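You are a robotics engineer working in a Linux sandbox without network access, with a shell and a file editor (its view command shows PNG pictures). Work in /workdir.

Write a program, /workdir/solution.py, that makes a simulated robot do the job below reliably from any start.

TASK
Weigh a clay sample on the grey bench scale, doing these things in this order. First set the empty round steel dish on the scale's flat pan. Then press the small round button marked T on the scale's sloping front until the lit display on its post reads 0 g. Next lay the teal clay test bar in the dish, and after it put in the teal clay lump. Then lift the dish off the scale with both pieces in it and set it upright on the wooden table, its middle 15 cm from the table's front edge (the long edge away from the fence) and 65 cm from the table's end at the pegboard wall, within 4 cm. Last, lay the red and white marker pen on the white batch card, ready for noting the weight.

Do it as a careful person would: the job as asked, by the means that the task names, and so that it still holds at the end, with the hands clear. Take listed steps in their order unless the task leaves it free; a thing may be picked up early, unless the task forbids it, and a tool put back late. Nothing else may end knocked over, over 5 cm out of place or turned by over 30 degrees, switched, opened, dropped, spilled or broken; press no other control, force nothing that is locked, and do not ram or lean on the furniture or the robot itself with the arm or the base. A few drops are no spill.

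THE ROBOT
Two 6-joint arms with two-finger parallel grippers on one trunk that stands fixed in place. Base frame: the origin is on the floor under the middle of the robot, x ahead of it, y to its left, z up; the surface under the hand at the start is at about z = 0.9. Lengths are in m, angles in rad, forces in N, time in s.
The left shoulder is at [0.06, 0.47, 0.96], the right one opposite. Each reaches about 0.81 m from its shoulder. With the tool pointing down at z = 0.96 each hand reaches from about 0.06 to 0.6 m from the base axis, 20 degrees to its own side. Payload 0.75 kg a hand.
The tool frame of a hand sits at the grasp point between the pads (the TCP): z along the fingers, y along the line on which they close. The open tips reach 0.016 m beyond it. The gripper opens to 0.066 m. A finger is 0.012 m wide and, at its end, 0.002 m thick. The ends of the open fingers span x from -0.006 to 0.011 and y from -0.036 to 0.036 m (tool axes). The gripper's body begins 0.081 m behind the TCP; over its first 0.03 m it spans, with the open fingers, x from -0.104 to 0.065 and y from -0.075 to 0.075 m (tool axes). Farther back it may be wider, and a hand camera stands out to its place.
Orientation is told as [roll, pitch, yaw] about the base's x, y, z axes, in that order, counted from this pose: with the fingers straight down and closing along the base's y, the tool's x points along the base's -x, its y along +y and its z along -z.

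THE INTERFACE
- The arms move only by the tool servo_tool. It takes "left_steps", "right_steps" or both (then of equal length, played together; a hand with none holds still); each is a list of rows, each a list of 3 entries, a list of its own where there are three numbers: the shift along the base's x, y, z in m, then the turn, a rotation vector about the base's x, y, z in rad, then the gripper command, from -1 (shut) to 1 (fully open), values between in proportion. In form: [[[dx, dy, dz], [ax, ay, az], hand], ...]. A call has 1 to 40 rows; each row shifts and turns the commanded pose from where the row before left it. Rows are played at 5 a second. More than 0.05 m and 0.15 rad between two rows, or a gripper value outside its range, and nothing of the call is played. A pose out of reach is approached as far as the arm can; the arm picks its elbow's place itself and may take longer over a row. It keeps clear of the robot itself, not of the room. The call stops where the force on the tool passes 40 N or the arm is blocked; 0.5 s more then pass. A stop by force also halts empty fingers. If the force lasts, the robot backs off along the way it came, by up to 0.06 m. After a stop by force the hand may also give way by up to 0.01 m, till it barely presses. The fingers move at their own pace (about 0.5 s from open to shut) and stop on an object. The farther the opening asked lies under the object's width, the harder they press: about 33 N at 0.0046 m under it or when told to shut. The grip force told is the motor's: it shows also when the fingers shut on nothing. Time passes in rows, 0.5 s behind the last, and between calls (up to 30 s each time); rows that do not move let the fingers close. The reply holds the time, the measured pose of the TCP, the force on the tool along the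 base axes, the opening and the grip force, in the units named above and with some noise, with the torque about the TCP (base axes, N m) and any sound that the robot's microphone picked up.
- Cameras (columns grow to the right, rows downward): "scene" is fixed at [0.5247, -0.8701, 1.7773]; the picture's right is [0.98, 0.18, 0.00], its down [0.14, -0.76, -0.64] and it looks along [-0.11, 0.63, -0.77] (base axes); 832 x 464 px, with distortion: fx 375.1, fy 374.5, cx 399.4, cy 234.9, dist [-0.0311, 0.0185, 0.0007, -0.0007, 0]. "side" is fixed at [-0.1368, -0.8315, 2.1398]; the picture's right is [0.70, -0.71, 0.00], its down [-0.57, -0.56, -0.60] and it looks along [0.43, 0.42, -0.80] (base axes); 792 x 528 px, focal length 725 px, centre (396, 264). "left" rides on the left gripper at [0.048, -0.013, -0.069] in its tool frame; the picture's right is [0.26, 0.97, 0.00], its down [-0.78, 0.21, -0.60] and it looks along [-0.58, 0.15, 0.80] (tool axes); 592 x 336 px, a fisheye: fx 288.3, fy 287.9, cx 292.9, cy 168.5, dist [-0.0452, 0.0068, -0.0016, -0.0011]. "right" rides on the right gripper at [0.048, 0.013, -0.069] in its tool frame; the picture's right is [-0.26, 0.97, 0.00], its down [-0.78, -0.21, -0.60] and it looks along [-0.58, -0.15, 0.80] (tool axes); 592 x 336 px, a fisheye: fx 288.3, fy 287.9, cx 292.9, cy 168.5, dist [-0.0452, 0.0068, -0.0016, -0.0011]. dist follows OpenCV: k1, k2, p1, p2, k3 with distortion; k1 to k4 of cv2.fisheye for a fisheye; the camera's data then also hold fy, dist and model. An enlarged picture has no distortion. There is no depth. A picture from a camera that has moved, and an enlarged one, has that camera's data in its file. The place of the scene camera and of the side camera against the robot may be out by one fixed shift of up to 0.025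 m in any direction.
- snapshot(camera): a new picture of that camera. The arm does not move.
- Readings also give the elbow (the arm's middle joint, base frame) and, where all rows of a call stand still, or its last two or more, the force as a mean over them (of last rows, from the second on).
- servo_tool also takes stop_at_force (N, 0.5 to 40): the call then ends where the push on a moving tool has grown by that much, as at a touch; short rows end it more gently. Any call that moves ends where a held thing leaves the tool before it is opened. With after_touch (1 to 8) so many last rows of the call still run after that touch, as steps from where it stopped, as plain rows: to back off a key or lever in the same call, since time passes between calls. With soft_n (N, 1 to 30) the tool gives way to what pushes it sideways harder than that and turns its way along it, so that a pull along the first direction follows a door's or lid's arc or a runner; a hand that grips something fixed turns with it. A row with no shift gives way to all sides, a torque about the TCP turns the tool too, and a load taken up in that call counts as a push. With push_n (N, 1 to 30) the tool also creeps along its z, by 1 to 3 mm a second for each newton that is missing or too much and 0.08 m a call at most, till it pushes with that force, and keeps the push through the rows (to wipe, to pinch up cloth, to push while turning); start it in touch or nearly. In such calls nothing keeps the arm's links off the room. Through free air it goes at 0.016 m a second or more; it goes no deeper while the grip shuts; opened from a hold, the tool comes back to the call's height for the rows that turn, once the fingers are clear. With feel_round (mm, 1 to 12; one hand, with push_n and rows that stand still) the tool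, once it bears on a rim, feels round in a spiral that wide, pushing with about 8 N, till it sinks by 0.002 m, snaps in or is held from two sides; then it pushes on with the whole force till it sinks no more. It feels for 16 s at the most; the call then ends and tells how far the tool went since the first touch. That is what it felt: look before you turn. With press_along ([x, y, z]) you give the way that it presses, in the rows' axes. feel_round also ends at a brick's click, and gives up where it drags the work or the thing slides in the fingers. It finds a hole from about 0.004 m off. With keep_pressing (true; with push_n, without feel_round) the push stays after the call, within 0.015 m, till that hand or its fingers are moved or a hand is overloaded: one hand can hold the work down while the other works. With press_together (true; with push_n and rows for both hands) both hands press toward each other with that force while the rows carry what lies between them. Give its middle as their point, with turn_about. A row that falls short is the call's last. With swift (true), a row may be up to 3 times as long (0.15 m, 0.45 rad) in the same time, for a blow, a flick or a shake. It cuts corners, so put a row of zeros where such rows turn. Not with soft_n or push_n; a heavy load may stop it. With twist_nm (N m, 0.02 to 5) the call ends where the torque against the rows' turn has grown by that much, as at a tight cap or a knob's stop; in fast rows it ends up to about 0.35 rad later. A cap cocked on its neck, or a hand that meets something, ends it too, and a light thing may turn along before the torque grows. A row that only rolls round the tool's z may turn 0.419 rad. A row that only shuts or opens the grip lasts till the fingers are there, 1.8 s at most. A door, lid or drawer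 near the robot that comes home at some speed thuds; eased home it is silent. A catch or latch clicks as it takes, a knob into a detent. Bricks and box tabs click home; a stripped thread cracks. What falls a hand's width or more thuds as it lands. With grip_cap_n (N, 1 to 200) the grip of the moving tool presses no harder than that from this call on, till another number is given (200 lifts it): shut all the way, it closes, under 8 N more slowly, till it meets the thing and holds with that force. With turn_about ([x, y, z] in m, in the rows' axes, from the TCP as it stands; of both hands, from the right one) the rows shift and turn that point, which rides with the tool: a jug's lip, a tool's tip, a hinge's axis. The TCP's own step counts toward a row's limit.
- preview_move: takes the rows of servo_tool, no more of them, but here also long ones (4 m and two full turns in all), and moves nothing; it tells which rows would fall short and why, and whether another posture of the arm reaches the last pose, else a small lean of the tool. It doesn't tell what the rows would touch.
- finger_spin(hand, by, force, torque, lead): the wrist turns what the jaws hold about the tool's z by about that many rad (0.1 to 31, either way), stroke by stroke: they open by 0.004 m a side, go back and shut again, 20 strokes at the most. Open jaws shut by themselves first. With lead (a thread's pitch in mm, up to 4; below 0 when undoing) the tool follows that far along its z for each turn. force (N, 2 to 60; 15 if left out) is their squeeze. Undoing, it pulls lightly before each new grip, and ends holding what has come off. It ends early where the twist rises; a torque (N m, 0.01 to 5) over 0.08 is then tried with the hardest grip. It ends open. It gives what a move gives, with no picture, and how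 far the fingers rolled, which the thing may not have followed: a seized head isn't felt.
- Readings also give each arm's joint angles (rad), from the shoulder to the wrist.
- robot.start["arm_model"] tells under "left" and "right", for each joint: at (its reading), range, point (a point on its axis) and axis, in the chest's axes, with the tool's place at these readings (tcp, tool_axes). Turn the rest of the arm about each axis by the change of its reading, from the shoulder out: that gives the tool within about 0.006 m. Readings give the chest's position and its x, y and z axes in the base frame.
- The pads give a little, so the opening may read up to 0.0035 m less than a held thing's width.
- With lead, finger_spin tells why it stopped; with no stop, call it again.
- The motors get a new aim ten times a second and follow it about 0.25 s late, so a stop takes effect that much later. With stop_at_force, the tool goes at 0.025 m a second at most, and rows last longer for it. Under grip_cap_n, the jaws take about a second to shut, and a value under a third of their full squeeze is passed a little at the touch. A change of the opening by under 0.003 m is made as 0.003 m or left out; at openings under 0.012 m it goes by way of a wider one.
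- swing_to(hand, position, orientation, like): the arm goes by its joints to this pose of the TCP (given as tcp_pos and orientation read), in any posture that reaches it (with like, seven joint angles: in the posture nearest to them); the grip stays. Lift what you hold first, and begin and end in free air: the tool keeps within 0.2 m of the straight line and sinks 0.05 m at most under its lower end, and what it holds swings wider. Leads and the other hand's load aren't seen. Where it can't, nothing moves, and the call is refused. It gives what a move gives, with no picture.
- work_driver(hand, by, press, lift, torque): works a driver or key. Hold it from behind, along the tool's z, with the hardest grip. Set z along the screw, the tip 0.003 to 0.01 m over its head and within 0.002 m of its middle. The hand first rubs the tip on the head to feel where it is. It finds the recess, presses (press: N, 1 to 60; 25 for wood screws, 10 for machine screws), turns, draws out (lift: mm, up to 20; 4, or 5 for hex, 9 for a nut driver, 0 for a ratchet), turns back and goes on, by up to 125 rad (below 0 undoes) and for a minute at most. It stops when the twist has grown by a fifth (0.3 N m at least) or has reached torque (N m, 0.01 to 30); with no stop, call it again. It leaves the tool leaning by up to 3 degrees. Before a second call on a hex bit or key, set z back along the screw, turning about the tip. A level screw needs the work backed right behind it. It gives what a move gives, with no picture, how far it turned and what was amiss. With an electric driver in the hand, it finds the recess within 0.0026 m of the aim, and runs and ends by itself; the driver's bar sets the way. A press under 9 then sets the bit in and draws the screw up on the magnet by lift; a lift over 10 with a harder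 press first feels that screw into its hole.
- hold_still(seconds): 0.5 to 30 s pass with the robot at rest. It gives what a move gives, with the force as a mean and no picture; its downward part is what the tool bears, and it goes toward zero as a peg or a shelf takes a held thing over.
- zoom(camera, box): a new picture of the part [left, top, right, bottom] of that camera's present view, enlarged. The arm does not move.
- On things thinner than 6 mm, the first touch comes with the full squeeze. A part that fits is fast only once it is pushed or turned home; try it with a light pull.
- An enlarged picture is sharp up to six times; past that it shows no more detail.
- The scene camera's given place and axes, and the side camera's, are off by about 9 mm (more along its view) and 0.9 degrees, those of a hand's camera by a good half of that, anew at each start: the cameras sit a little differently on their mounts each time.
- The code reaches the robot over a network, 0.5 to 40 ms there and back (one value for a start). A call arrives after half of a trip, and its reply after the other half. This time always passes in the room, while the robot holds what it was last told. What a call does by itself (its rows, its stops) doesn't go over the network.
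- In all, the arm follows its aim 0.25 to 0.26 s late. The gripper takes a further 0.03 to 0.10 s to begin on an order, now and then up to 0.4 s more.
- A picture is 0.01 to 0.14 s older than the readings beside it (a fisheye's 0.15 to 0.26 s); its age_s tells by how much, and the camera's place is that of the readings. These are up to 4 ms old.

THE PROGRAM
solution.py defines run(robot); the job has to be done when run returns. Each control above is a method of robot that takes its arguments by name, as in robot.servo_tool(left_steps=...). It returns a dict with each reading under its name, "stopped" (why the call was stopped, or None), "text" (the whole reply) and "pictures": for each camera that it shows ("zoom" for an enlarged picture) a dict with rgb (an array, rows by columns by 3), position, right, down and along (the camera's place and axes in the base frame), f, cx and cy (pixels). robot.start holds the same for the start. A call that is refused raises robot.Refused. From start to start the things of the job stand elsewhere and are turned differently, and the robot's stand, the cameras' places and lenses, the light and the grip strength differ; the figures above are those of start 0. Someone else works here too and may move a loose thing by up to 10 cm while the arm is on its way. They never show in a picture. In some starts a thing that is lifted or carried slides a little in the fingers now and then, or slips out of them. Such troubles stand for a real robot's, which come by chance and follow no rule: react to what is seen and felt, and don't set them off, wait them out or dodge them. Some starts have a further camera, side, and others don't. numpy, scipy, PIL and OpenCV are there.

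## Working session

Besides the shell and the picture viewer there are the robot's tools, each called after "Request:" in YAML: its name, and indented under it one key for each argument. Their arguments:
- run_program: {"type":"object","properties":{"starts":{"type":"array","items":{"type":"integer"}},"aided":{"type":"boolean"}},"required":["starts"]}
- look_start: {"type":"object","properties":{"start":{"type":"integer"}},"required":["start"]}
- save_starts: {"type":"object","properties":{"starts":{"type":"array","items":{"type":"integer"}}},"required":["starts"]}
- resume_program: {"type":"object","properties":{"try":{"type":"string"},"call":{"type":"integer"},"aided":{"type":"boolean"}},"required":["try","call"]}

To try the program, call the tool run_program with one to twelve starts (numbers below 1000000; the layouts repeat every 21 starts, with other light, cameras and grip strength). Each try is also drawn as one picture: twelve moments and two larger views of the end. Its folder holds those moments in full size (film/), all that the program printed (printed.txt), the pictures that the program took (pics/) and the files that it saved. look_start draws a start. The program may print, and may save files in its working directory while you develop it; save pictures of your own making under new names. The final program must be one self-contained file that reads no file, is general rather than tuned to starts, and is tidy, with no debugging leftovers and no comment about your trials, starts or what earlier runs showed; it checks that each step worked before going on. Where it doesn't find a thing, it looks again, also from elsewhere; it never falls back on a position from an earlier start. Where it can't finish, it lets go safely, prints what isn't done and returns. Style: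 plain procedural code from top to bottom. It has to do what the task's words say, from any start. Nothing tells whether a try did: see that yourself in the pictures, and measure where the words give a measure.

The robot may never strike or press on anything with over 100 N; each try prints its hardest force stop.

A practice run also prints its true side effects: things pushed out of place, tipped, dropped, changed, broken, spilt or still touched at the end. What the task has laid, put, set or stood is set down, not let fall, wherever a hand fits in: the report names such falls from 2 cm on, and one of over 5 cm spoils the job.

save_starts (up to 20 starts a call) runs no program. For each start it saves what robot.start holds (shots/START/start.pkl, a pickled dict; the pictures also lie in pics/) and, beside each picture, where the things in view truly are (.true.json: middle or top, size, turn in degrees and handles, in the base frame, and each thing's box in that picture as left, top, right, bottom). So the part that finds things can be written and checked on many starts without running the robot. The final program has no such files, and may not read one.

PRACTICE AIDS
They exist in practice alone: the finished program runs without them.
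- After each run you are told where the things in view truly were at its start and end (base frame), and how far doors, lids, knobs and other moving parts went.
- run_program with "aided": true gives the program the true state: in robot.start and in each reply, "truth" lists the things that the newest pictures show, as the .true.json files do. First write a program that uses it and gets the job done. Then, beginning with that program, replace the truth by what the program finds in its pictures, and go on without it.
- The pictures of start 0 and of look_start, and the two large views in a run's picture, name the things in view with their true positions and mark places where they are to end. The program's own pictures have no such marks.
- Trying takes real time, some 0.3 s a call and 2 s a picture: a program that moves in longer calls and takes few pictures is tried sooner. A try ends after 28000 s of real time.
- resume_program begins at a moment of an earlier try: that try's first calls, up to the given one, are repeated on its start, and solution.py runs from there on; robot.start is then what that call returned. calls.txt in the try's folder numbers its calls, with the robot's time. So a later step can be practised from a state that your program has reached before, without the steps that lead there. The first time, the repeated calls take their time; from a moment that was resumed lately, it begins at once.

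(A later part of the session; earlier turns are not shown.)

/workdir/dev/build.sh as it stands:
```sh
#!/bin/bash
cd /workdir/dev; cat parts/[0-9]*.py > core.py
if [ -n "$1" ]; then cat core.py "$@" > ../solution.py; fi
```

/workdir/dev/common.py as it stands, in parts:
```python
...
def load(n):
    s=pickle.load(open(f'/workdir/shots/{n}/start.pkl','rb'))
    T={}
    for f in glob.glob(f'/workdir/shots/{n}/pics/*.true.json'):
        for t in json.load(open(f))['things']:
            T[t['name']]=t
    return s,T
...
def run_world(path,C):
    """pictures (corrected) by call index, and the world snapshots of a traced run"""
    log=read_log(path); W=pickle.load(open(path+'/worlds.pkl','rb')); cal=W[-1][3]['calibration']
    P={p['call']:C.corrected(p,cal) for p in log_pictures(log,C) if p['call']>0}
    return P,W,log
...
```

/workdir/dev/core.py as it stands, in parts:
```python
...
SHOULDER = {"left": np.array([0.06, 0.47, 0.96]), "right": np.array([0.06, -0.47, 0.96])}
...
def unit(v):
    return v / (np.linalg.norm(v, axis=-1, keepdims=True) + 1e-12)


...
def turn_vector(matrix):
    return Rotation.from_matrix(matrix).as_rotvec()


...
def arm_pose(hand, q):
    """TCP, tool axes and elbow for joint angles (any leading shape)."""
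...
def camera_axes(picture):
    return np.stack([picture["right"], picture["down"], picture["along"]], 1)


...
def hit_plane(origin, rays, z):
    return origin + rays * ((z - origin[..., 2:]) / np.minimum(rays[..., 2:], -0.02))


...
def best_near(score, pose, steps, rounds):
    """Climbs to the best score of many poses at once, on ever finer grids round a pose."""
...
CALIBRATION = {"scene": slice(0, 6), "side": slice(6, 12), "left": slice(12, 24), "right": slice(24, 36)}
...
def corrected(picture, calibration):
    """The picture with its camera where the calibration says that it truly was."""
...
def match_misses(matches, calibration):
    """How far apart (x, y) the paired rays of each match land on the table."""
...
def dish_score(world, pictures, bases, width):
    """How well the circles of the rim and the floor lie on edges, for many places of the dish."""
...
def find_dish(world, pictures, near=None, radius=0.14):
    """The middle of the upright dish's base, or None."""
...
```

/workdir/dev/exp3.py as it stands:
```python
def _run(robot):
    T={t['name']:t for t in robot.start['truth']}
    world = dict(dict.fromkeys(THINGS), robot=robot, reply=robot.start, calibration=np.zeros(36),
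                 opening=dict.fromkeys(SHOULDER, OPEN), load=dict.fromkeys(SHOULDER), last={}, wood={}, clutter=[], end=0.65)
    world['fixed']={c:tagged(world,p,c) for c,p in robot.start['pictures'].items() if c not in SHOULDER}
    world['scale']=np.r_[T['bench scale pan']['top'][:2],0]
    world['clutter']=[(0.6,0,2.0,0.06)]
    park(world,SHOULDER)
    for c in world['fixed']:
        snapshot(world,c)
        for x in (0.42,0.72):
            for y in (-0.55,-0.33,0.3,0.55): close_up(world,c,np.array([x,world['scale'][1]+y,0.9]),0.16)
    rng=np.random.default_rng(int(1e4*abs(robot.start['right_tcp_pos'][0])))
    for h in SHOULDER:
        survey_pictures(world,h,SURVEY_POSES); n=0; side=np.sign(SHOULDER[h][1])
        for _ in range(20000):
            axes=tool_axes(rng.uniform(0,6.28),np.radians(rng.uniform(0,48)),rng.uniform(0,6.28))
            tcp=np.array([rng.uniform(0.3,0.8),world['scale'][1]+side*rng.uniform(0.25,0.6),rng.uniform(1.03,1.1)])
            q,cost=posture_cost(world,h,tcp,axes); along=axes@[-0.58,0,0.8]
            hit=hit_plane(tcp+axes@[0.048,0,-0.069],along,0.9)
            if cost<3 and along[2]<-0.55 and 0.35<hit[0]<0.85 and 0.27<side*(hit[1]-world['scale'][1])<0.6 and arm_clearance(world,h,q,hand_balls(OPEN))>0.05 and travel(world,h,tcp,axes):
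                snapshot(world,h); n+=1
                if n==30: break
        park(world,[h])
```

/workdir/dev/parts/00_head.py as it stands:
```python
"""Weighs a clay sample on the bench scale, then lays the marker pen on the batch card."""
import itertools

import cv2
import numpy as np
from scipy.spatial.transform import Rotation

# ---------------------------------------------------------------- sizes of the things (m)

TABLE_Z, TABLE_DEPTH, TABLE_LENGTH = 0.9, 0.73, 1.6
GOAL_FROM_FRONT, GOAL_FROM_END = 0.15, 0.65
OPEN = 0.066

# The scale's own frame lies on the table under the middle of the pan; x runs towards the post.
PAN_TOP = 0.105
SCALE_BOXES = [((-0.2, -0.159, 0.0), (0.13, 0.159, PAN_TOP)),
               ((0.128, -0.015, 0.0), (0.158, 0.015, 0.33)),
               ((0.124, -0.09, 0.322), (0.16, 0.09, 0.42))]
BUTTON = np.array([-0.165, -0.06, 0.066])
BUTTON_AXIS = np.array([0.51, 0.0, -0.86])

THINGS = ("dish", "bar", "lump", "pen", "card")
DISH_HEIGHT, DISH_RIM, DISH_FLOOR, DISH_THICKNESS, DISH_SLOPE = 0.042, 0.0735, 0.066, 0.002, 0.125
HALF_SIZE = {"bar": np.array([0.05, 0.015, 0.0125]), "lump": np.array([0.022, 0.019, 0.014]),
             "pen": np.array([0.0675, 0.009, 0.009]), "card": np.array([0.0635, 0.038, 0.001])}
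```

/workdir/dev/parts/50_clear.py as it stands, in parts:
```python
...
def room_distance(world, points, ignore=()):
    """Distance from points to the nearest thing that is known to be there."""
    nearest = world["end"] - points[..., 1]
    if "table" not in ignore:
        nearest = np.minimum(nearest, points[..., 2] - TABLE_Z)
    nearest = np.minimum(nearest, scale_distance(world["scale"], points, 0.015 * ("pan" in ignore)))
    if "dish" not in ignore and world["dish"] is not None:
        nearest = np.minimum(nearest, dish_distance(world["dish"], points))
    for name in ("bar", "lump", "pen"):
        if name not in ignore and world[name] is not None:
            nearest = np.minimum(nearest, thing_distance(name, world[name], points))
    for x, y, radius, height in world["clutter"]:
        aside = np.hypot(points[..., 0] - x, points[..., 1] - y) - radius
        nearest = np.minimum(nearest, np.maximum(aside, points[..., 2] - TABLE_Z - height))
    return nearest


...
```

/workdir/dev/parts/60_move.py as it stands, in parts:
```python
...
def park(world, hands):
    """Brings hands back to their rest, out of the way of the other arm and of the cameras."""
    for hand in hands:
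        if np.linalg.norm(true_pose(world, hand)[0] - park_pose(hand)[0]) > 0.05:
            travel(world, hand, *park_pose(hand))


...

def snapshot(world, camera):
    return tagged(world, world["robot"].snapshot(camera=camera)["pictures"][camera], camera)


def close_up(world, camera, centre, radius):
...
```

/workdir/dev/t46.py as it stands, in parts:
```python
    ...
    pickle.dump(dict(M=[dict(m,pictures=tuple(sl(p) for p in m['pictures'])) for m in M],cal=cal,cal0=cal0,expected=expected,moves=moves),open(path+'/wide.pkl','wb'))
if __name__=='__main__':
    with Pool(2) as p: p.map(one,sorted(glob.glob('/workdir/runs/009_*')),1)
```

View /workdir/view/a.png

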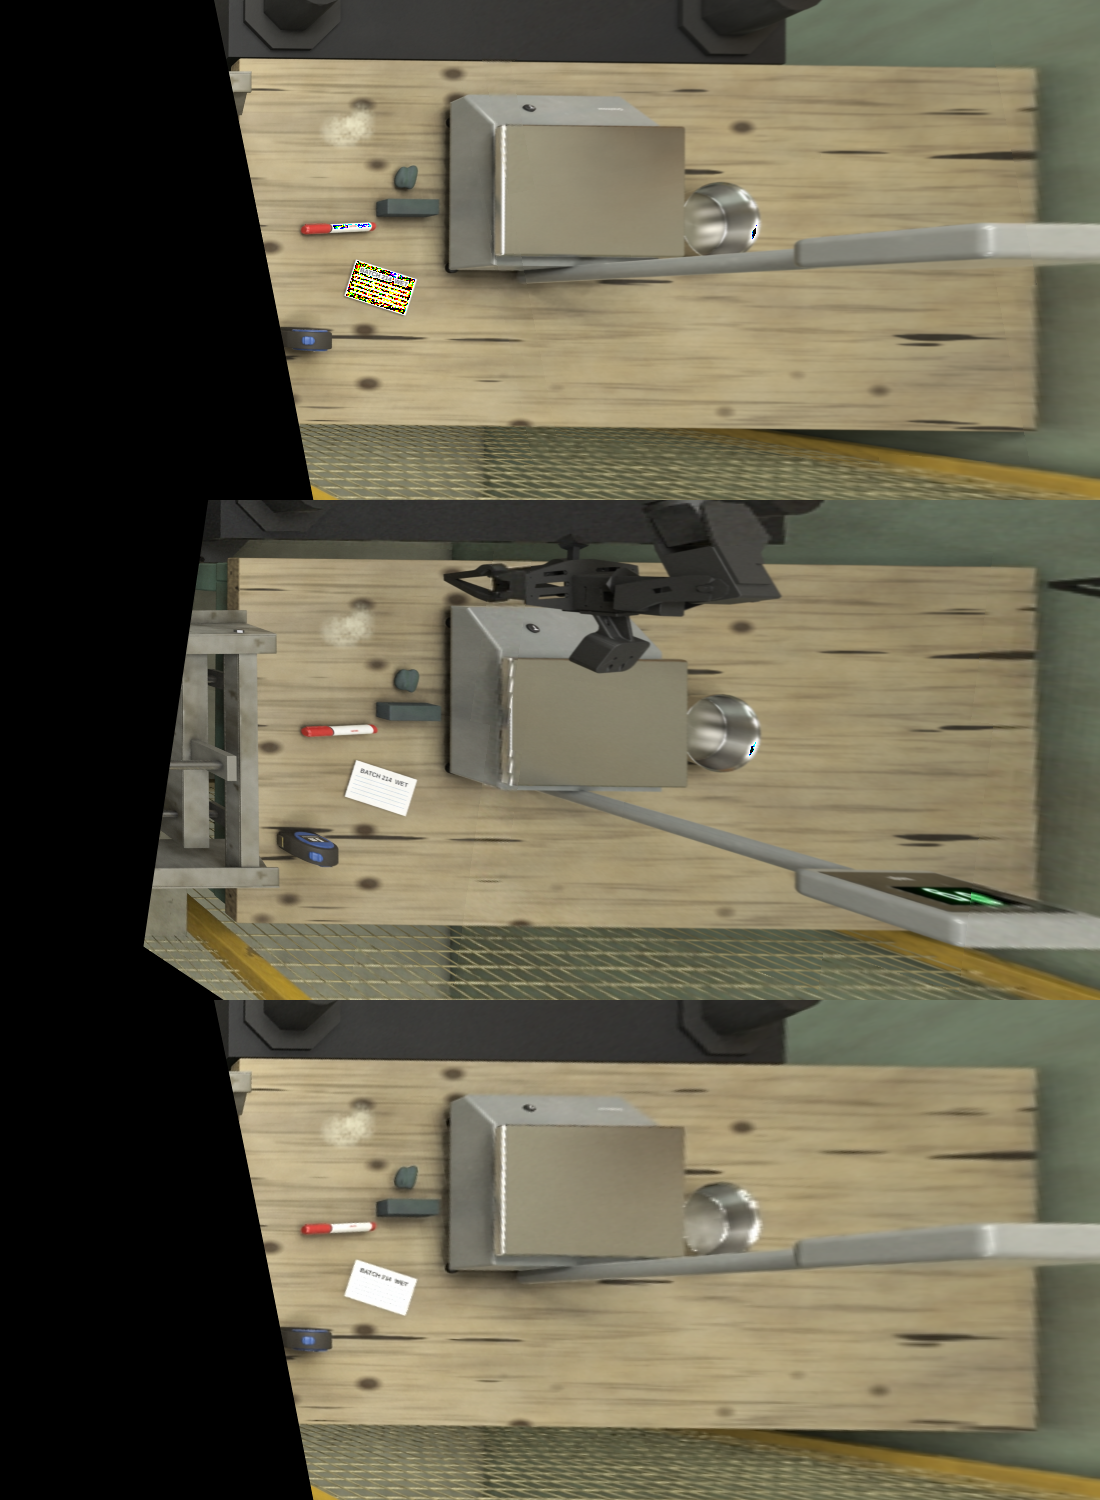

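```bash
cd /workdir/dev; export OMP_NUM_THREADS=1 OPENBLAS_NUM_THREADS=1; cat > t47.py <<'E'
from common import *
import core as C
def levers(hand,q):
    """gravity levers: per joint the downward lever of the wrist, elbow, tool COM, camera"""
    def pts(q):
        t,a,e=C.arm_pose(hand,q); w=t-0.2*a[:,2]
        return np.array([e[2],w[2],(w+0.09*a[:,2])[2],(w+0.09*a[:,2]-0.05*a[:,0])[2]])
    return np.array([-(pts(q+d)-pts(q))/1e-5 for d in 1e-5*np.eye(6)])
R=[]
for path in sorted(glob.glob('/workdir/runs/009_*')):
    D=pickle.load(open(path+'/wide.pkl','rb')); M=D['M']; cal=D['cal']
    m0=C.match_misses(M,cal); J=np.stack([(C.match_misses(M,cal+d)-m0)/1e-5 for d in 1e-5*np.eye(36)],-1)
    for k,m in enumerate(M):
        p=m['pictures'][0]; h=p['camera']; mv=D['moves'][p['call']]
        # camera translation jacobian
        pc=C.corrected(p,cal); rays=m['rays'][0]@C.camera_axes(pc).T; a=C.hit_plane(pc['position'],rays,0.9)
        Jt=np.stack([(C.hit_plane(pc['position']+d,rays,0.9)-a)[:,:2]/1e-5 for d in 1e-5*np.eye(3)],-1)
        R.append(dict(run=path,h=h,call=p['call'],q=p['joints'],r=m0[k],J=J[k],Jt=Jt,lev=levers(h,p['joints']),dir=np.sign(mv[1]-mv[0]),cal=cal,exp=D['expected'],force=np.r_[p['reply'][h+'_force'],p['reply'][h+'_ft_torque']],fixed=m['pictures'][1]['camera'],first=min(x['pictures'][0]['call'] for x in M if x['pictures'][0]['camera']==h)))
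pickle.dump(R,open('lin.pkl','wb'))
E
python t47.py; cat > t48.py <<'E'
from common import *
import core as C
R=pickle.load(open('lin.pkl','rb')); runs=sorted({r['run'] for r in R})
Wt=1/np.array([0.003,0.005])
def Jq(r): return r['J'][...,C.CALIBRATION[r['h']]][...,:6]
def jac(h,q):
    t,a,_=C.arm_pose(h,q); return np.array([np.r_[(C.arm_pose(h,q+d)[0]-t)/1e-5,C.turn_vector(C.arm_pose(h,q+d)[1]@a.T)/1e-5] for d in 1e-5*np.eye(6)])
for r in R: r['tau']=jac(r['h'],r['q'])@r['force']
def tq(r):
    l=r['lev']; return np.array([0,0.9*l[1,0]+1.0*l[1,1]+0.9*l[1,2],1.0*l[2,1]+0.9*l[2,2],0.9*l[3,2],0.9*l[4,2],0.3*l[5,3]])*9.81
def links(r):
    t,a,e=C.arm_pose(r['h'],r['q']); w=t-0.2*a[:,2]; S=C.SHOULDER[r['h']]
    return [r['Jt']@d for d in (C.unit(e-S),C.unit(w-e),a[:,2],C.UP)]
FE={'sag':lambda r:[Jq(r)[...,j]*tq(r)[j] for j in (1,2,3,4,5)],
    'gback':lambda r:[Jq(r)[...,j]*np.tanh(tq(r)[j]/0.02) for j in (3,4,5)],
    'dir':lambda r:[Jq(r)[...,j]*r['dir'][j] for j in range(6)],
    'tau':lambda r:[Jq(r)[...,j]*r['tau'][j] for j in range(6)],
    'gain':lambda r:[Jq(r)[...,j]*r['q'][j] for j in range(6)],
    'links':links}
def fit(names,per=False):
    F=[np.stack([f for n in names for f in FE[n](r)],-1) if names else np.zeros((40,2,0)) for r in R]; nf=F[0].shape[-1]; groups=8 if per else 1
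    N=36*len(runs)+nf*groups; A=[];b=[]
    for r,f in zip(R,F):
        k=runs.index(r['run']); a=np.zeros((40,2,N)); a[...,36*k:36*k+36]=r['J']; g=(2*k+(r['h']=='right')) if per else 0
        a[...,36*len(runs)+g*nf:36*len(runs)+(g+1)*nf]=f; A.append(a); b.append(r['r'])
    A=np.array(A); b=np.array(b); prior=np.r_[np.tile(C.CALIBRATION_SPREAD,len(runs)),np.full(nf*groups,0.05)]**-2.
    off=np.r_[np.concatenate([[r['cal']-r['exp'] for r in R if r['run']==p][0] for p in runs]),np.zeros(nf*groups)]
    x=np.zeros(N)
    for it in range(4):
        res=b+A@x; size=np.sqrt((res**2).sum(-1).mean(-1)); w=(1/(1+(size/0.005)**2))[:,None,None]*Wt*0.4
        Aw=(A*w[...,None]).reshape(-1,N); x=-np.linalg.solve(Aw.T@Aw+np.diag(prior),Aw.T@(b*w).ravel()+prior*off)
    res=b+A@x; size=np.sqrt((res**2).sum(-1).mean(-1))
    print(names,'miss',np.percentile(size*1e3,[50,80,95])); 
    if nf: print(np.round(x[36*len(runs):].reshape(groups,nf)*1e3,1))
    return x
if __name__=='__main__':
    fit([])
    for n in FE: fit([n])
    fit(['sag','gback','dir']); fit(['sag','gback','dir'],True)
E
python t48.py
```

```text
[] miss [2.763 4.119 5.386]
['sag'] miss [2.563 3.854 5.63 ]
[[ 0.2 -1.6  9.6 12.4 33.1]]
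['gback'] miss [2.642 3.941 5.702]
[[1.7 0.8 2.4]]
['dir'] miss [1.959 3.156 4.768]
[[-1.  -1.1 -1.8 -1.8 -1.3 -6.7]]
['tau'] miss [2.347 3.615 5.449]
[[ 0.3 -0.1 -0.1  0.   0.5 96.6]]
['gain'] miss [2.337 3.735 5.509]
[[-4.5 -5.5 -6.5 -6.5 -7.2 -2.9]]
['links'] miss [2.67  3.836 5.388]
[[-1.7 -1.  -4.6 -3.3]]
['sag', 'gback', 'dir'] miss [1.854 3.074 4.658]
[[ 0.1 -0.8  5.8  9.9 16.1 -0.2 -0.6 -0.3 -0.9 -1.1 -1.7 -1.5 -1.  -6.6]]
['sag', 'gback', 'dir'] miss [1.637 2.749 4.591]
[[  0.2  -1.    9.5  14.2  15.6  -1.5  -0.8  -0.5  -0.8  -2.2  -1.9  -1.9  -1.3  -5. ]
 [ -0.   -1.7   3.9   7.1 -22.5   1.7  -0.7   1.2  -1.2  -0.4  -1.4  -0.4  -1.6  -5.4]
 [ -0.1   0.5   1.5  13.2  12.    0.9  -1.6  -1.1  -1.5  -1.3  -1.6  -1.   -0.6  -7.2]
 [  0.5  -2.5   9.6  15.4   3.   -0.1  -1.9   2.1  -0.5  -1.6  -2.   -1.6  -1.9  -9.8]
 [  0.1  -1.3   8.2   8.2 -19.2  -1.9  -1.   -1.2  -1.1  -0.9  -1.6  -1.7  -1.5  -6.6]
 [  0.2  -0.2  -6.6  -4.6  45.7   1.7   1.7   1.1  -0.7  -1.8  -2.6  -2.5  -2.  -11.8]
 [  0.2   0.3   4.5  16.9 -14.    1.   -0.8   2.1  -0.6  -0.8  -1.6  -1.5  -0.3  -4.7]
 [ -0.    0.4   5.7   2.7  25.   -1.1   0.5  -1.5  -0.7  -1.7  -1.9  -0.8  -0.5  -4.4]]
```

```bash
cd /workdir/dev; export OMP_NUM_THREADS=1 OPENBLAS_NUM_THREADS=1; cat > t49.py <<'E'
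from common import *
import core as C
P,W,log=run_world('/workdir/runs/008_start8',C)
D=pickle.load(open('/workdir/runs/009_start8/wide.pkl','rb')); cal=W[-1][3]['calibration']
print(np.degrees(cal[12:18]),cal[18:21]*1e3,np.degrees(cal[21:24])); print(np.degrees(D['cal'][12:18]),D['cal'][18:21]*1e3,np.degrees(D['cal'][21:24]))
for c,fn,a,w in W:
    if fn=='find' and c>37:
        out=[]
        for cc in (cal,D['cal']):
            p=C.corrected(P[c],cc); w=dict(w,calibration=cc); t=np.array(p['truth']['steel parts dish']['centre'])-[0,0,0.021]
            b=C.find_dish(w,[p],t,0.035)
            if b is None: out+=[None]; continue
            f0=C.dish_score(w,[p],b[None],0.0008)[0]
            b3,f=C.best_near(lambda x:C.dish_score(w,[p],x,0.002),b,[0.003]*3,3); b3,f=C.best_near(lambda x:C.dish_score(w,[p],x,0.0008),b3,[0.002]*3,3)
            out+=[np.round((b-t)[:2]*1e3,1),'%.2f'%f0,np.round((b3-t)*1e3,1),'%.2f |'%f]
        print(c,*out)
E
python t49.py
```

```text
[-0.619  0.775 -0.32  -1.54  -3.191 -4.117] [  7.174  -1.592 -10.767] [-0.416 -0.43  -0.126]
[-0.216  0.613 -0.448 -1.714 -2.522 -3.459] [  6.847  -1.536 -11.842] [ 0.104 -0.709 -0.105]
40 [ 9.7 -6.7] 0.48 [11.7 -9.  -1.2] 0.54 | [12.8 -9.3] 0.53 [11.6 -8.   0.8] 0.55 |
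55 [ 16.3 -14. ] 0.50 [ 17.  -14.7  -2.5] 0.51 | [11.5 -7.7] 0.50 [12.2 -7.8 -2.5] 0.50 |
59 [ 7.8 -4.2] 0.34 [ 11.2 -14.6 -11.1] 0.49 | [4.2 3.9] 0.41 [ 11.8 -13.9  -9.3] 0.49 |
69 [ 16.1 -14.5] 0.49 [ 16.1 -14.5  -3. ] 0.51 | [11.3 -8.6] 0.50 [11.3 -8.6 -2.5] 0.51 |
73 [2.5 7. ] 0.36 [ 6.1 -7.2 -3.7] 0.47 | [ 5.8 -0.4] 0.44 [ 9.2 -6.  -2.3] 0.50 |
78 [ 6.2 -3. ] 0.49 [ 8.  -5.5 -2.1] 0.58 | [ 7.3 -4.1] 0.57 [ 7.2 -4.1  0.2] 0.58 |
90 [ 16.4 -15.2] 0.51 [ 16.8 -16.3  -1.9] 0.53 | [10.8 -7.6] 0.52 [10.8 -7.6  0. ] 0.52 |
93 [ -0.8 -19.8] 0.32 [15.9 -8.7 -8.5] 0.41 | [  2.6 -12.2] 0.34 [  6.9 -10.8  -1.3] 0.42 |
104 [  7. -14.] 0.34 [  3.9 -12.2  -4.5] 0.34 | [ 6.7 -6.5] 0.34 [ 6.7 -9.6 -0.2] 0.35 |
108 [ -0.3 -17.9] 0.38 [  9.1 -13.3  -4.7] 0.45 | [  1.6 -11.2] 0.40 [ 6.9 -9.5 -2.3] 0.45 |
120 [  7.5 -14.1] 0.33 [  6.4 -13.5   3. ] 0.35 | [ 6.2 -6.4] 0.32 [ 6.2 -8.4  6.3] 0.35 |
124 [  1.  -17.2] 0.38 [19.5 -7.3 -9.8] 0.45 | [  2.3 -10.4] 0.40 [ 8.5 -8.7 -1.7] 0.43 |
135 [  6.7 -13.6] 0.35 [  6.  -14.3   2.2] 0.36 | [ 6.2 -7.3] 0.34 [ 6.2 -9.6  5.8] 0.36 |
139 [  1.1 -17.4] 0.37 [  8.8 -14.1  -4. ] 0.44 | [  2.3 -11.2] 0.39 [ 8.2 -9.  -2.2] 0.44 |
```

```bash
cd /workdir/dev; python - <<'E'
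s=open('parts/60_move.py').read()
s=s.replace('''def snapshot(world, camera):
''','''def snapshot(world, camera):
    """A new picture, taken once the arms have come to rest."""
    world["reply"] = world["robot"].hold_still(seconds=0.7)
''')
open('parts/60_move.py','w').write(s)
s=open('parts/50_clear.py').read()
s=s.replace('''    nearest = world["end"] - points[..., 1]
''','''    frame = np.maximum(points[..., 1] - (world["end"] - TABLE_LENGTH - FRAME_GAP), points[..., 2] - FRAME_TOP)
    nearest = np.minimum(world["end"] - points[..., 1], frame)
''')
open('parts/50_clear.py','w').write(s)
s=open('parts/00_head.py').read()
s=s.replace("GOAL_FROM_FRONT,","FRAME_GAP, FRAME_TOP = 0.045, 1.07  # the metal frame that stands past the table's free end\nGOAL_FROM_FRONT,")
open('parts/00_head.py','w').write(s)
s=open('exp3.py').read()
s=s.replace("    park(world,SHOULDER)\n","    world['end']={8:0.98,1:0.83,6:0.93,12:0.93}[min((8,1,6,12),key=lambda n:abs({8:-0.066,1:-0.11,6:-0.071,12:0.028}[n]-world['scale'][1]))]\n    park(world,SHOULDER)\n")
open('exp3.py','w').write(s)
E
./build.sh rec.py exp3.py
```

```text
(no output)
```

Request:
run_program:
  starts: [8,22,6,33]
  aided: true

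```text
start 8: the program ran to its end; ended at 431 s after 247 calls; force stops 0; side effects: none; picture: runs/011_start8/film.png
truly, at the start (base frame, m): steel parts dish middle [0.546, 0.269, 0.921], turned -113.0 degrees; bench scale pan top [0.51, -0.066, 1.005], turned -90.0 degrees; bench scale tare button middle [0.346, -0.126, 0.964], slid to -0.0 (shut 0.0, open 0.002); clay test bar middle [0.52, -0.296, 0.912], turned -90.0 degrees; clay lump middle [0.458, -0.293, 0.909], turned -26.0 degrees; marker pen middle [0.559, -0.429, 0.909], turned -87.0 degrees; batch card middle [0.676, -0.337, 0.901], turned 73.0 degrees; bench scale middle [0.49, -0.066, 1.11], turned -90.0 degrees
truly, at the end (base frame, m): steel parts dish middle [0.546, 0.269, 0.921], turned -113.0 degrees; bench scale pan top [0.51, -0.066, 1.005], turned -90.0 degrees; bench scale tare button middle [0.346, -0.126, 0.964], slid to -0.0 (shut 0.0, open 0.002); clay test bar middle [0.52, -0.296, 0.912], turned -90.0 degrees; clay lump middle [0.458, -0.293, 0.909], turned -26.0 degrees; marker pen middle [0.559, -0.429, 0.909], turned -87.0 degrees; batch card middle [0.676, -0.337, 0.901], turned 73.0 degrees
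truly, parts that move: bench scale tare button slides from 0 (shut) to 2 (open) mm: -0 at the start, -0 to -0 on the way, -0 at the end

start 22: the program ran to its end; ended at 467 s after 253 calls; force stops 0; side effects: none; picture: runs/011_start22/film.png
truly, at the start (base frame, m): steel parts dish middle [0.633, 0.264, 0.921], turned 0.0 degrees; bench scale pan top [0.542, -0.11, 1.005], turned -90.0 degrees; bench scale tare button middle [0.378, -0.17, 0.964], slid to -0.0 (shut 0.0, open 0.002); clay test bar middle [0.537, -0.373, 0.912], turned 31.0 degrees; clay lump middle [0.375, -0.33, 0.909], turned -136.0 degrees; marker pen middle [0.45, -0.507, 0.909], turned 99.0 degrees; batch card middle [0.789, -0.434, 0.901], turned 18.0 degrees; bench scale middle [0.522, -0.11, 1.11], turned -90.0 degrees
truly, at the end (base frame, m): steel parts dish middle [0.633, 0.264, 0.921], turned 0.0 degrees; bench scale pan top [0.542, -0.11, 1.005], turned -90.0 degrees; bench scale tare button middle [0.378, -0.17, 0.964], slid to -0.0 (shut 0.0, open 0.002); clay test bar middle [0.537, -0.373, 0.912], turned 31.0 degrees; clay lump middle [0.375, -0.33, 0.909], turned -136.0 degrees; marker pen middle [0.45, -0.507, 0.909], turned 99.0 degrees; batch card middle [0.789, -0.434, 0.901], turned 18.0 degrees
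truly, parts that move: bench scale tare button slides from 0 (shut) to 2 (open) mm: -0 at the start, -0 to -0 on the way, -0 at the end

start 6: the program ran to its end; ended at 448 s after 249 calls; force stops 0; side effects: none; picture: runs/011_start6/film.png
truly, at the start (base frame, m): steel parts dish middle [0.596, 0.263, 0.921], turned -21.0 degrees; bench scale pan top [0.56, -0.071, 1.005], turned -90.0 degrees; bench scale tare button middle [0.396, -0.131, 0.964], slid to -0.0 (shut 0.0, open 0.002); clay test bar middle [0.545, -0.352, 0.912], turned -11.0 degrees; clay lump middle [0.396, -0.327, 0.909], turned 83.0 degrees; side table top [0.635, 0.13, 0.9], turned -90.0 degrees; marker pen middle [0.492, -0.486, 0.909], turned -30.0 degrees; batch card middle [0.78, -0.333, 0.901], turned 86.0 degrees; bench scale middle [0.54, -0.071, 1.11], turned -90.0 degrees
truly, at the end (base frame, m): steel parts dish middle [0.596, 0.263, 0.921], turned -21.0 degrees; bench scale pan top [0.56, -0.071, 1.005], turned -90.0 degrees; bench scale tare button middle [0.396, -0.131, 0.964], slid to -0.0 (shut 0.0, open 0.002); clay test bar middle [0.545, -0.352, 0.912], turned -11.0 degrees; clay lump middle [0.396, -0.327, 0.909], turned 83.0 degrees; side table top [0.635, 0.13, 0.9], turned -90.0 degrees; marker pen middle [0.492, -0.486, 0.909], turned -30.0 degrees; batch card middle [0.78, -0.333, 0.901], turned 86.0 degrees
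truly, parts that move: bench scale tare button slides from 0 (shut) to 2 (open) mm: -0 at the start, -0 to -0 on the way, -0 at the end

start 33: the program ran to its end; ended at 428 s after 244 calls; force stops 0; side effects: none; picture: runs/011_start33/film.png
truly, at the start (base frame, m): steel parts dish middle [0.547, 0.346, 0.921], turned -88.0 degrees; bench scale pan top [0.51, 0.028, 1.005], turned -90.0 degrees; bench scale tare button middle [0.346, -0.032, 0.964], slid to -0.0 (shut 0.0, open 0.002); clay test bar middle [0.392, -0.215, 0.912], turned 52.0 degrees; clay lump middle [0.413, -0.328, 0.909], turned -159.0 degrees; marker pen middle [0.549, -0.365, 0.909], turned -159.0 degrees; batch card middle [0.778, -0.209, 0.901], turned 113.0 degrees; bench scale middle [0.49, 0.028, 1.11], turned -90.0 degrees
truly, at the end (base frame, m): steel parts dish middle [0.547, 0.346, 0.921], turned -88.0 degrees; bench scale pan top [0.51, 0.028, 1.005], turned -90.0 degrees; bench scale tare button middle [0.346, -0.032, 0.964], slid to -0.0 (shut 0.0, open 0.002); clay test bar middle [0.392, -0.215, 0.912], turned 52.0 degrees; clay lump middle [0.413, -0.328, 0.909], turned -159.0 degrees; side table top [0.585, 0.13, 0.9], turned -90.0 degrees; marker pen middle [0.549, -0.365, 0.909], turned -159.0 degrees; batch card middle [0.778, -0.209, 0.901], turned 113.0 degrees
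truly, parts that move: bench scale tare button slides from 0 (shut) to 2 (open) mm: -0 at the start, -0 to -0 on the way, -0 at the end
```

```bash
cd /workdir/dev; ls; ls parts; wc -l parts/*; ls ../runs
```

```text
D.pkl
build.sh
common.py
core.py
exp1.py
exp2.py
exp3.py
fit.pkl
kin.py
layouts.pkl
lin.pkl
parts
rec.py
reg.py
t1.py
t10.py
t11.py
t12.py
t13.py
t14.py
t15.py
t16.py
t17.py
t18.py
t19.py
t2.py
t20.py
t21.py
t22.py
t23.py
t24.py
t25.py
t26.py
t27.py
t28.py
t29.py
t3.py
t30.py
t31.py
t4.py
t40.py
t41.py
t42.py
t43.py
t44.py
t45.py
t46.py
t47.py
t48.py
t49.py
t5.py
t6.py
t7.py
t8.py
t9.py
00_head.py
10_kin.py
20_cam.py
22_edges.py
25_scale.py
30_cal.py
50_clear.py
55_find.py
60_move.py
70_survey.py
80_plan.py
85_act.py
90_job.py
   27 parts/00_head.py
   81 parts/10_kin.py
   85 parts/20_cam.py
   58 parts/22_edges.py
   69 parts/25_scale.py
  206 parts/30_cal.py
  159 parts/50_clear.py
  255 parts/55_find.py
  139 parts/60_move.py
   97 parts/70_survey.py
  252 parts/80_plan.py
  121 parts/85_act.py
   76 parts/90_job.py
 1625 total
003_start8
004_start2
005_start0
005_start1
005_start10
005_start12
005_start15
005_start20
005_start22
005_start3
005_start30
005_start37
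005_start4
005_start5
006_start11
006_start13
006_start14
006_start16
006_start17
006_start18
006_start19
006_start2
006_start6
006_start7
006_start8
006_start9
007_start0
008_start2
008_start8
009_start1
009_start12
009_start6
009_start8
010_start8
011_start22
011_start33
011_start6
011_start8
```

```bash
cd /workdir/dev; cat parts/00_head.py parts/10_kin.py parts/20_cam.py
```

```text
"""Weighs a clay sample on the bench scale, then lays the marker pen on the batch card."""
import itertools

import cv2
import numpy as np
from scipy.spatial.transform import Rotation

# ---------------------------------------------------------------- sizes of the things (m)

TABLE_Z, TABLE_DEPTH, TABLE_LENGTH = 0.9, 0.73, 1.6
FRAME_GAP, FRAME_TOP = 0.045, 1.07  # the metal frame that stands past the table's free end
GOAL_FROM_FRONT, GOAL_FROM_END = 0.15, 0.65
OPEN = 0.066

# The scale's own frame lies on the table under the middle of the pan; x runs towards the post.
PAN_TOP = 0.105
SCALE_BOXES = [((-0.2, -0.159, 0.0), (0.13, 0.159, PAN_TOP)),
               ((0.128, -0.015, 0.0), (0.158, 0.015, 0.33)),
               ((0.124, -0.09, 0.322), (0.16, 0.09, 0.42))]
BUTTON = np.array([-0.165, -0.06, 0.066])
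BUTTON_AXIS = np.array([0.51, 0.0, -0.86])

THINGS = ("dish", "bar", "lump", "pen", "card")
DISH_HEIGHT, DISH_RIM, DISH_FLOOR, DISH_THICKNESS, DISH_SLOPE = 0.042, 0.0735, 0.066, 0.002, 0.125
HALF_SIZE = {"bar": np.array([0.05, 0.015, 0.0125]), "lump": np.array([0.022, 0.019, 0.014]),
             "pen": np.array([0.0675, 0.009, 0.009]), "card": np.array([0.0635, 0.038, 0.001])}

# ---------------------------------------------------------------- arm kinematics

SHOULDER = {"left": np.array([0.06, 0.47, 0.96]), "right": np.array([0.06, -0.47, 0.96])}
JOINT_SIGN = {"left": np.array([-1.0, 1, 1, -1, 1, -1]), "right": np.ones(6)}
UPPER_ARM, UPPER_BEND, FOREARM, TOOL_LENGTH = 0.3059, 0.1974, 0.300, 0.200
JOINT_LOW = np.array([-1.6, -1.75, 0.035, -2.95, 0.25, -2.95])
JOINT_HIGH = np.array([1.6, 1.19, 2.9, 2.95, 2.13, 2.95])
WRIST_REACH = 0.599
DOWN = np.diag([-1.0, 1.0, -1.0])
UP = np.array([0.0, 0.0, 1.0])
YAWS = np.radians(np.arange(0, 360, 15))
RING = np.stack([np.cos(YAWS), np.sin(YAWS), 0 * YAWS], 1)


def unit(v):
    return v / (np.linalg.norm(v, axis=-1, keepdims=True) + 1e-12)


def turn(vector):
    """Rotation matrices from rotation vectors."""
    vector = np.asarray(vector, float)
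    return Rotation.from_rotvec(vector.reshape(-1, 3)).as_matrix().reshape(vector.shape + (3,))


def turn_vector(matrix):
    return Rotation.from_matrix(matrix).as_rotvec()


def about(axis, angle):
    """Rotation matrices about the x (0), y (1) or z (2) axis."""
    matrix = np.zeros(np.shape(angle) + (3, 3))
    i, j = (axis + 1) % 3, (axis + 2) % 3
    matrix[..., axis, axis] = 1
    matrix[..., i, i] = matrix[..., j, j] = np.cos(angle)
    matrix[..., j, i] = np.sin(angle)
    matrix[..., i, j] = -np.sin(angle)
    return matrix


def rotate(matrix, vector):
    return np.einsum("...ij,...j->...i", matrix, vector)


def arm_pose(hand, q):
    """TCP, tool axes and elbow for joint angles (any leading shape)."""
    waist = about(2, q[..., 0])
    elbow = SHOULDER[hand] + UPPER_ARM * (waist @ about(1, q[..., 1] + UPPER_BEND))[..., 2]
    forearm = waist @ about(1, q[..., 1] + q[..., 2])
    axes = forearm @ about(2, q[..., 3]) @ about(1, q[..., 4]) @ about(2, q[..., 5])
    return elbow + FOREARM * forearm[..., 2] + TOOL_LENGTH * axes[..., 2], axes, elbow


def arm_joints(hand, tcp, axes):
    """Elbow-up joint angles for tool poses, and the length from shoulder to wrist."""
    wrist = tcp - TOOL_LENGTH * axes[..., 2] - SHOULDER[hand]
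    stretch = np.linalg.norm(wrist, axis=-1)
    d = np.clip(stretch, 0.05, UPPER_ARM + FOREARM - 1e-4)
    waist = np.arctan2(wrist[..., 1], wrist[..., 0])
    line = np.arctan2(np.hypot(wrist[..., 0], wrist[..., 1]), wrist[..., 2])
    upper = line - np.arccos((UPPER_ARM ** 2 + d * d - FOREARM ** 2) / (2 * UPPER_ARM * d))
    fore = line + np.arccos((FOREARM ** 2 + d * d - UPPER_ARM ** 2) / (2 * FOREARM * d))
    m = np.swapaxes(about(2, waist) @ about(1, fore), -1, -2) @ axes
    q = np.stack([waist, upper - UPPER_BEND, fore - upper + UPPER_BEND,
                  np.arctan2(m[..., 1, 2], m[..., 0, 2]), np.arccos(np.clip(m[..., 2, 2], -1, 1)),
                  np.arctan2(m[..., 2, 1], -m[..., 2, 0])], -1)
    return q, stretch


def read_joints(reply, hand):
    """The motors' angles, by way of the tool's reading, which is steadier than their own."""
    told = np.array(reply[hand + "_joint angles"])[[0, 1, 3, 4, 5, 6]] * JOINT_SIGN[hand]
    axes = Rotation.from_euler("xyz", reply[hand + "_orientation"]).as_matrix() @ DOWN
    q, _ = arm_joints(hand, np.array(reply[hand + "_tcp_pos"]), axes)
    return q if np.abs(q - told).max() < 0.05 else told


def tool_axes(heading, tilt, roll):
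    """Fingers down, their tips tilted towards the heading, then rolled about the tool's z."""
    return about(2, heading) @ about(1, -np.asarray(tilt, float)) @ DOWN @ about(2, roll)


# ---------------------------------------------------------------- pictures

def camera_axes(picture):
    return np.stack([picture["right"], picture["down"], picture["along"]], 1)


def placed(picture, position, axes):
    return dict(picture, position=position, right=axes[:, 0], down=axes[:, 1], along=axes[:, 2])


def project(picture, points):
    """Pixel indices (column, row) of points; those behind the camera fall far outside."""
    x, y, z = np.moveaxis((points - picture["position"]) @ camera_axes(picture), -1, 0)
    if picture.get("model") == "fisheye":
        r = np.hypot(x, y) + 1e-12
        angle = np.arctan2(r, z)
        k, s = picture["dist"], angle * angle
        gain = angle * (1 + s * (k[0] + s * (k[1] + s * (k[2] + s * k[3])))) / r
        a, b, ahead = x * gain, y * gain, angle < 1.08
    else:
        a, b = x / np.maximum(z, 1e-3), y / np.maximum(z, 1e-3)
        s = a * a + b * b
        ahead = (z > 0.01) & (s < 4)
        if "dist" in picture:
            k1, k2, p1, p2, k3 = picture["dist"]
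            gain = 1 + s * (k1 + s * (k2 + s * k3))
            a, b = (a * gain + 2 * p1 * a * b + p2 * (s + 2 * a * a),
                    b * gain + 2 * p2 * a * b + p1 * (s + 2 * b * b))
    pixels = np.stack([picture["cx"] - 0.5 + picture["f"] * a,
                       picture["cy"] - 0.5 + picture.get("fy", picture["f"]) * b], -1)
    return np.where(ahead[..., None], pixels, -9999.0)


def in_picture(picture, pixels, border=2):
    rows, columns = picture["rgb"].shape[:2]
    return ((pixels >= border) & (pixels <= [columns - 1 - border, rows - 1 - border])).all(-1)


def sample(image, pixels):
    """Bilinear look-up of an image at pixels of any leading shape; zero outside."""
    flat = pixels.reshape(-1, 2).astype(np.float32)
    padded = np.zeros((-(-len(flat) // 1024) * 1024, 2), np.float32)
    padded[:len(flat)] = flat
    values = cv2.remap(image, padded.reshape(-1, 1024, 2), None, cv2.INTER_LINEAR)
    values = values.reshape((-1,) + image.shape[2:])[:len(flat)]
    return values.reshape(pixels.shape[:-1] + image.shape[2:])


def plane_grid(low, high, step, z):
    """Points of a level plane; rows run along x and columns along y."""
    x, y = np.meshgrid(np.arange(low[0], high[0], step), np.arange(low[1], high[1], step), indexing="ij")
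    return np.stack([x, y, np.full_like(x, z)], -1)


def top_view(picture, grid):
    """The picture as it falls on a plane grid, smoothed where it is finer than the grid."""
    middle = grid[len(grid) // 2, grid.shape[1] // 2]
    distance = min(np.linalg.norm(middle - picture["position"]), 1.5 * (picture["position"][2] - middle[2]))
    pixels_per_cell = picture["f"] * (grid[1, 0, 0] - grid[0, 0, 0]) / max(distance, 0.05)
    image = cv2.GaussianBlur(picture["rgb"].astype(np.float32), (0, 0), np.clip(0.35 * pixels_per_cell, 0.3, 2.5))
    return sample(image, project(picture, grid))


def hit_plane(origin, rays, z):
    return origin + rays * ((z - origin[..., 2:]) / np.minimum(rays[..., 2:], -0.02))


def chroma(image):
    """Two colour measures that do not depend on brightness: red over blue, and purple over green."""
    level = np.log(image.astype(np.float32) + 6)
    return np.stack([level[..., 0] - level[..., 2], level[..., 0] + level[..., 2] - 2 * level[..., 1]], -1)


def disc(diameter):
    return cv2.getStructuringElement(cv2.MORPH_ELLIPSE, (diameter, diameter))


def grown(mask, diameter):
    return cv2.dilate(mask.astype(np.uint8), disc(diameter)) > 0


def shrunk(mask, diameter):
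    return cv2.erode(mask.astype(np.uint8), disc(diameter)) > 0
```

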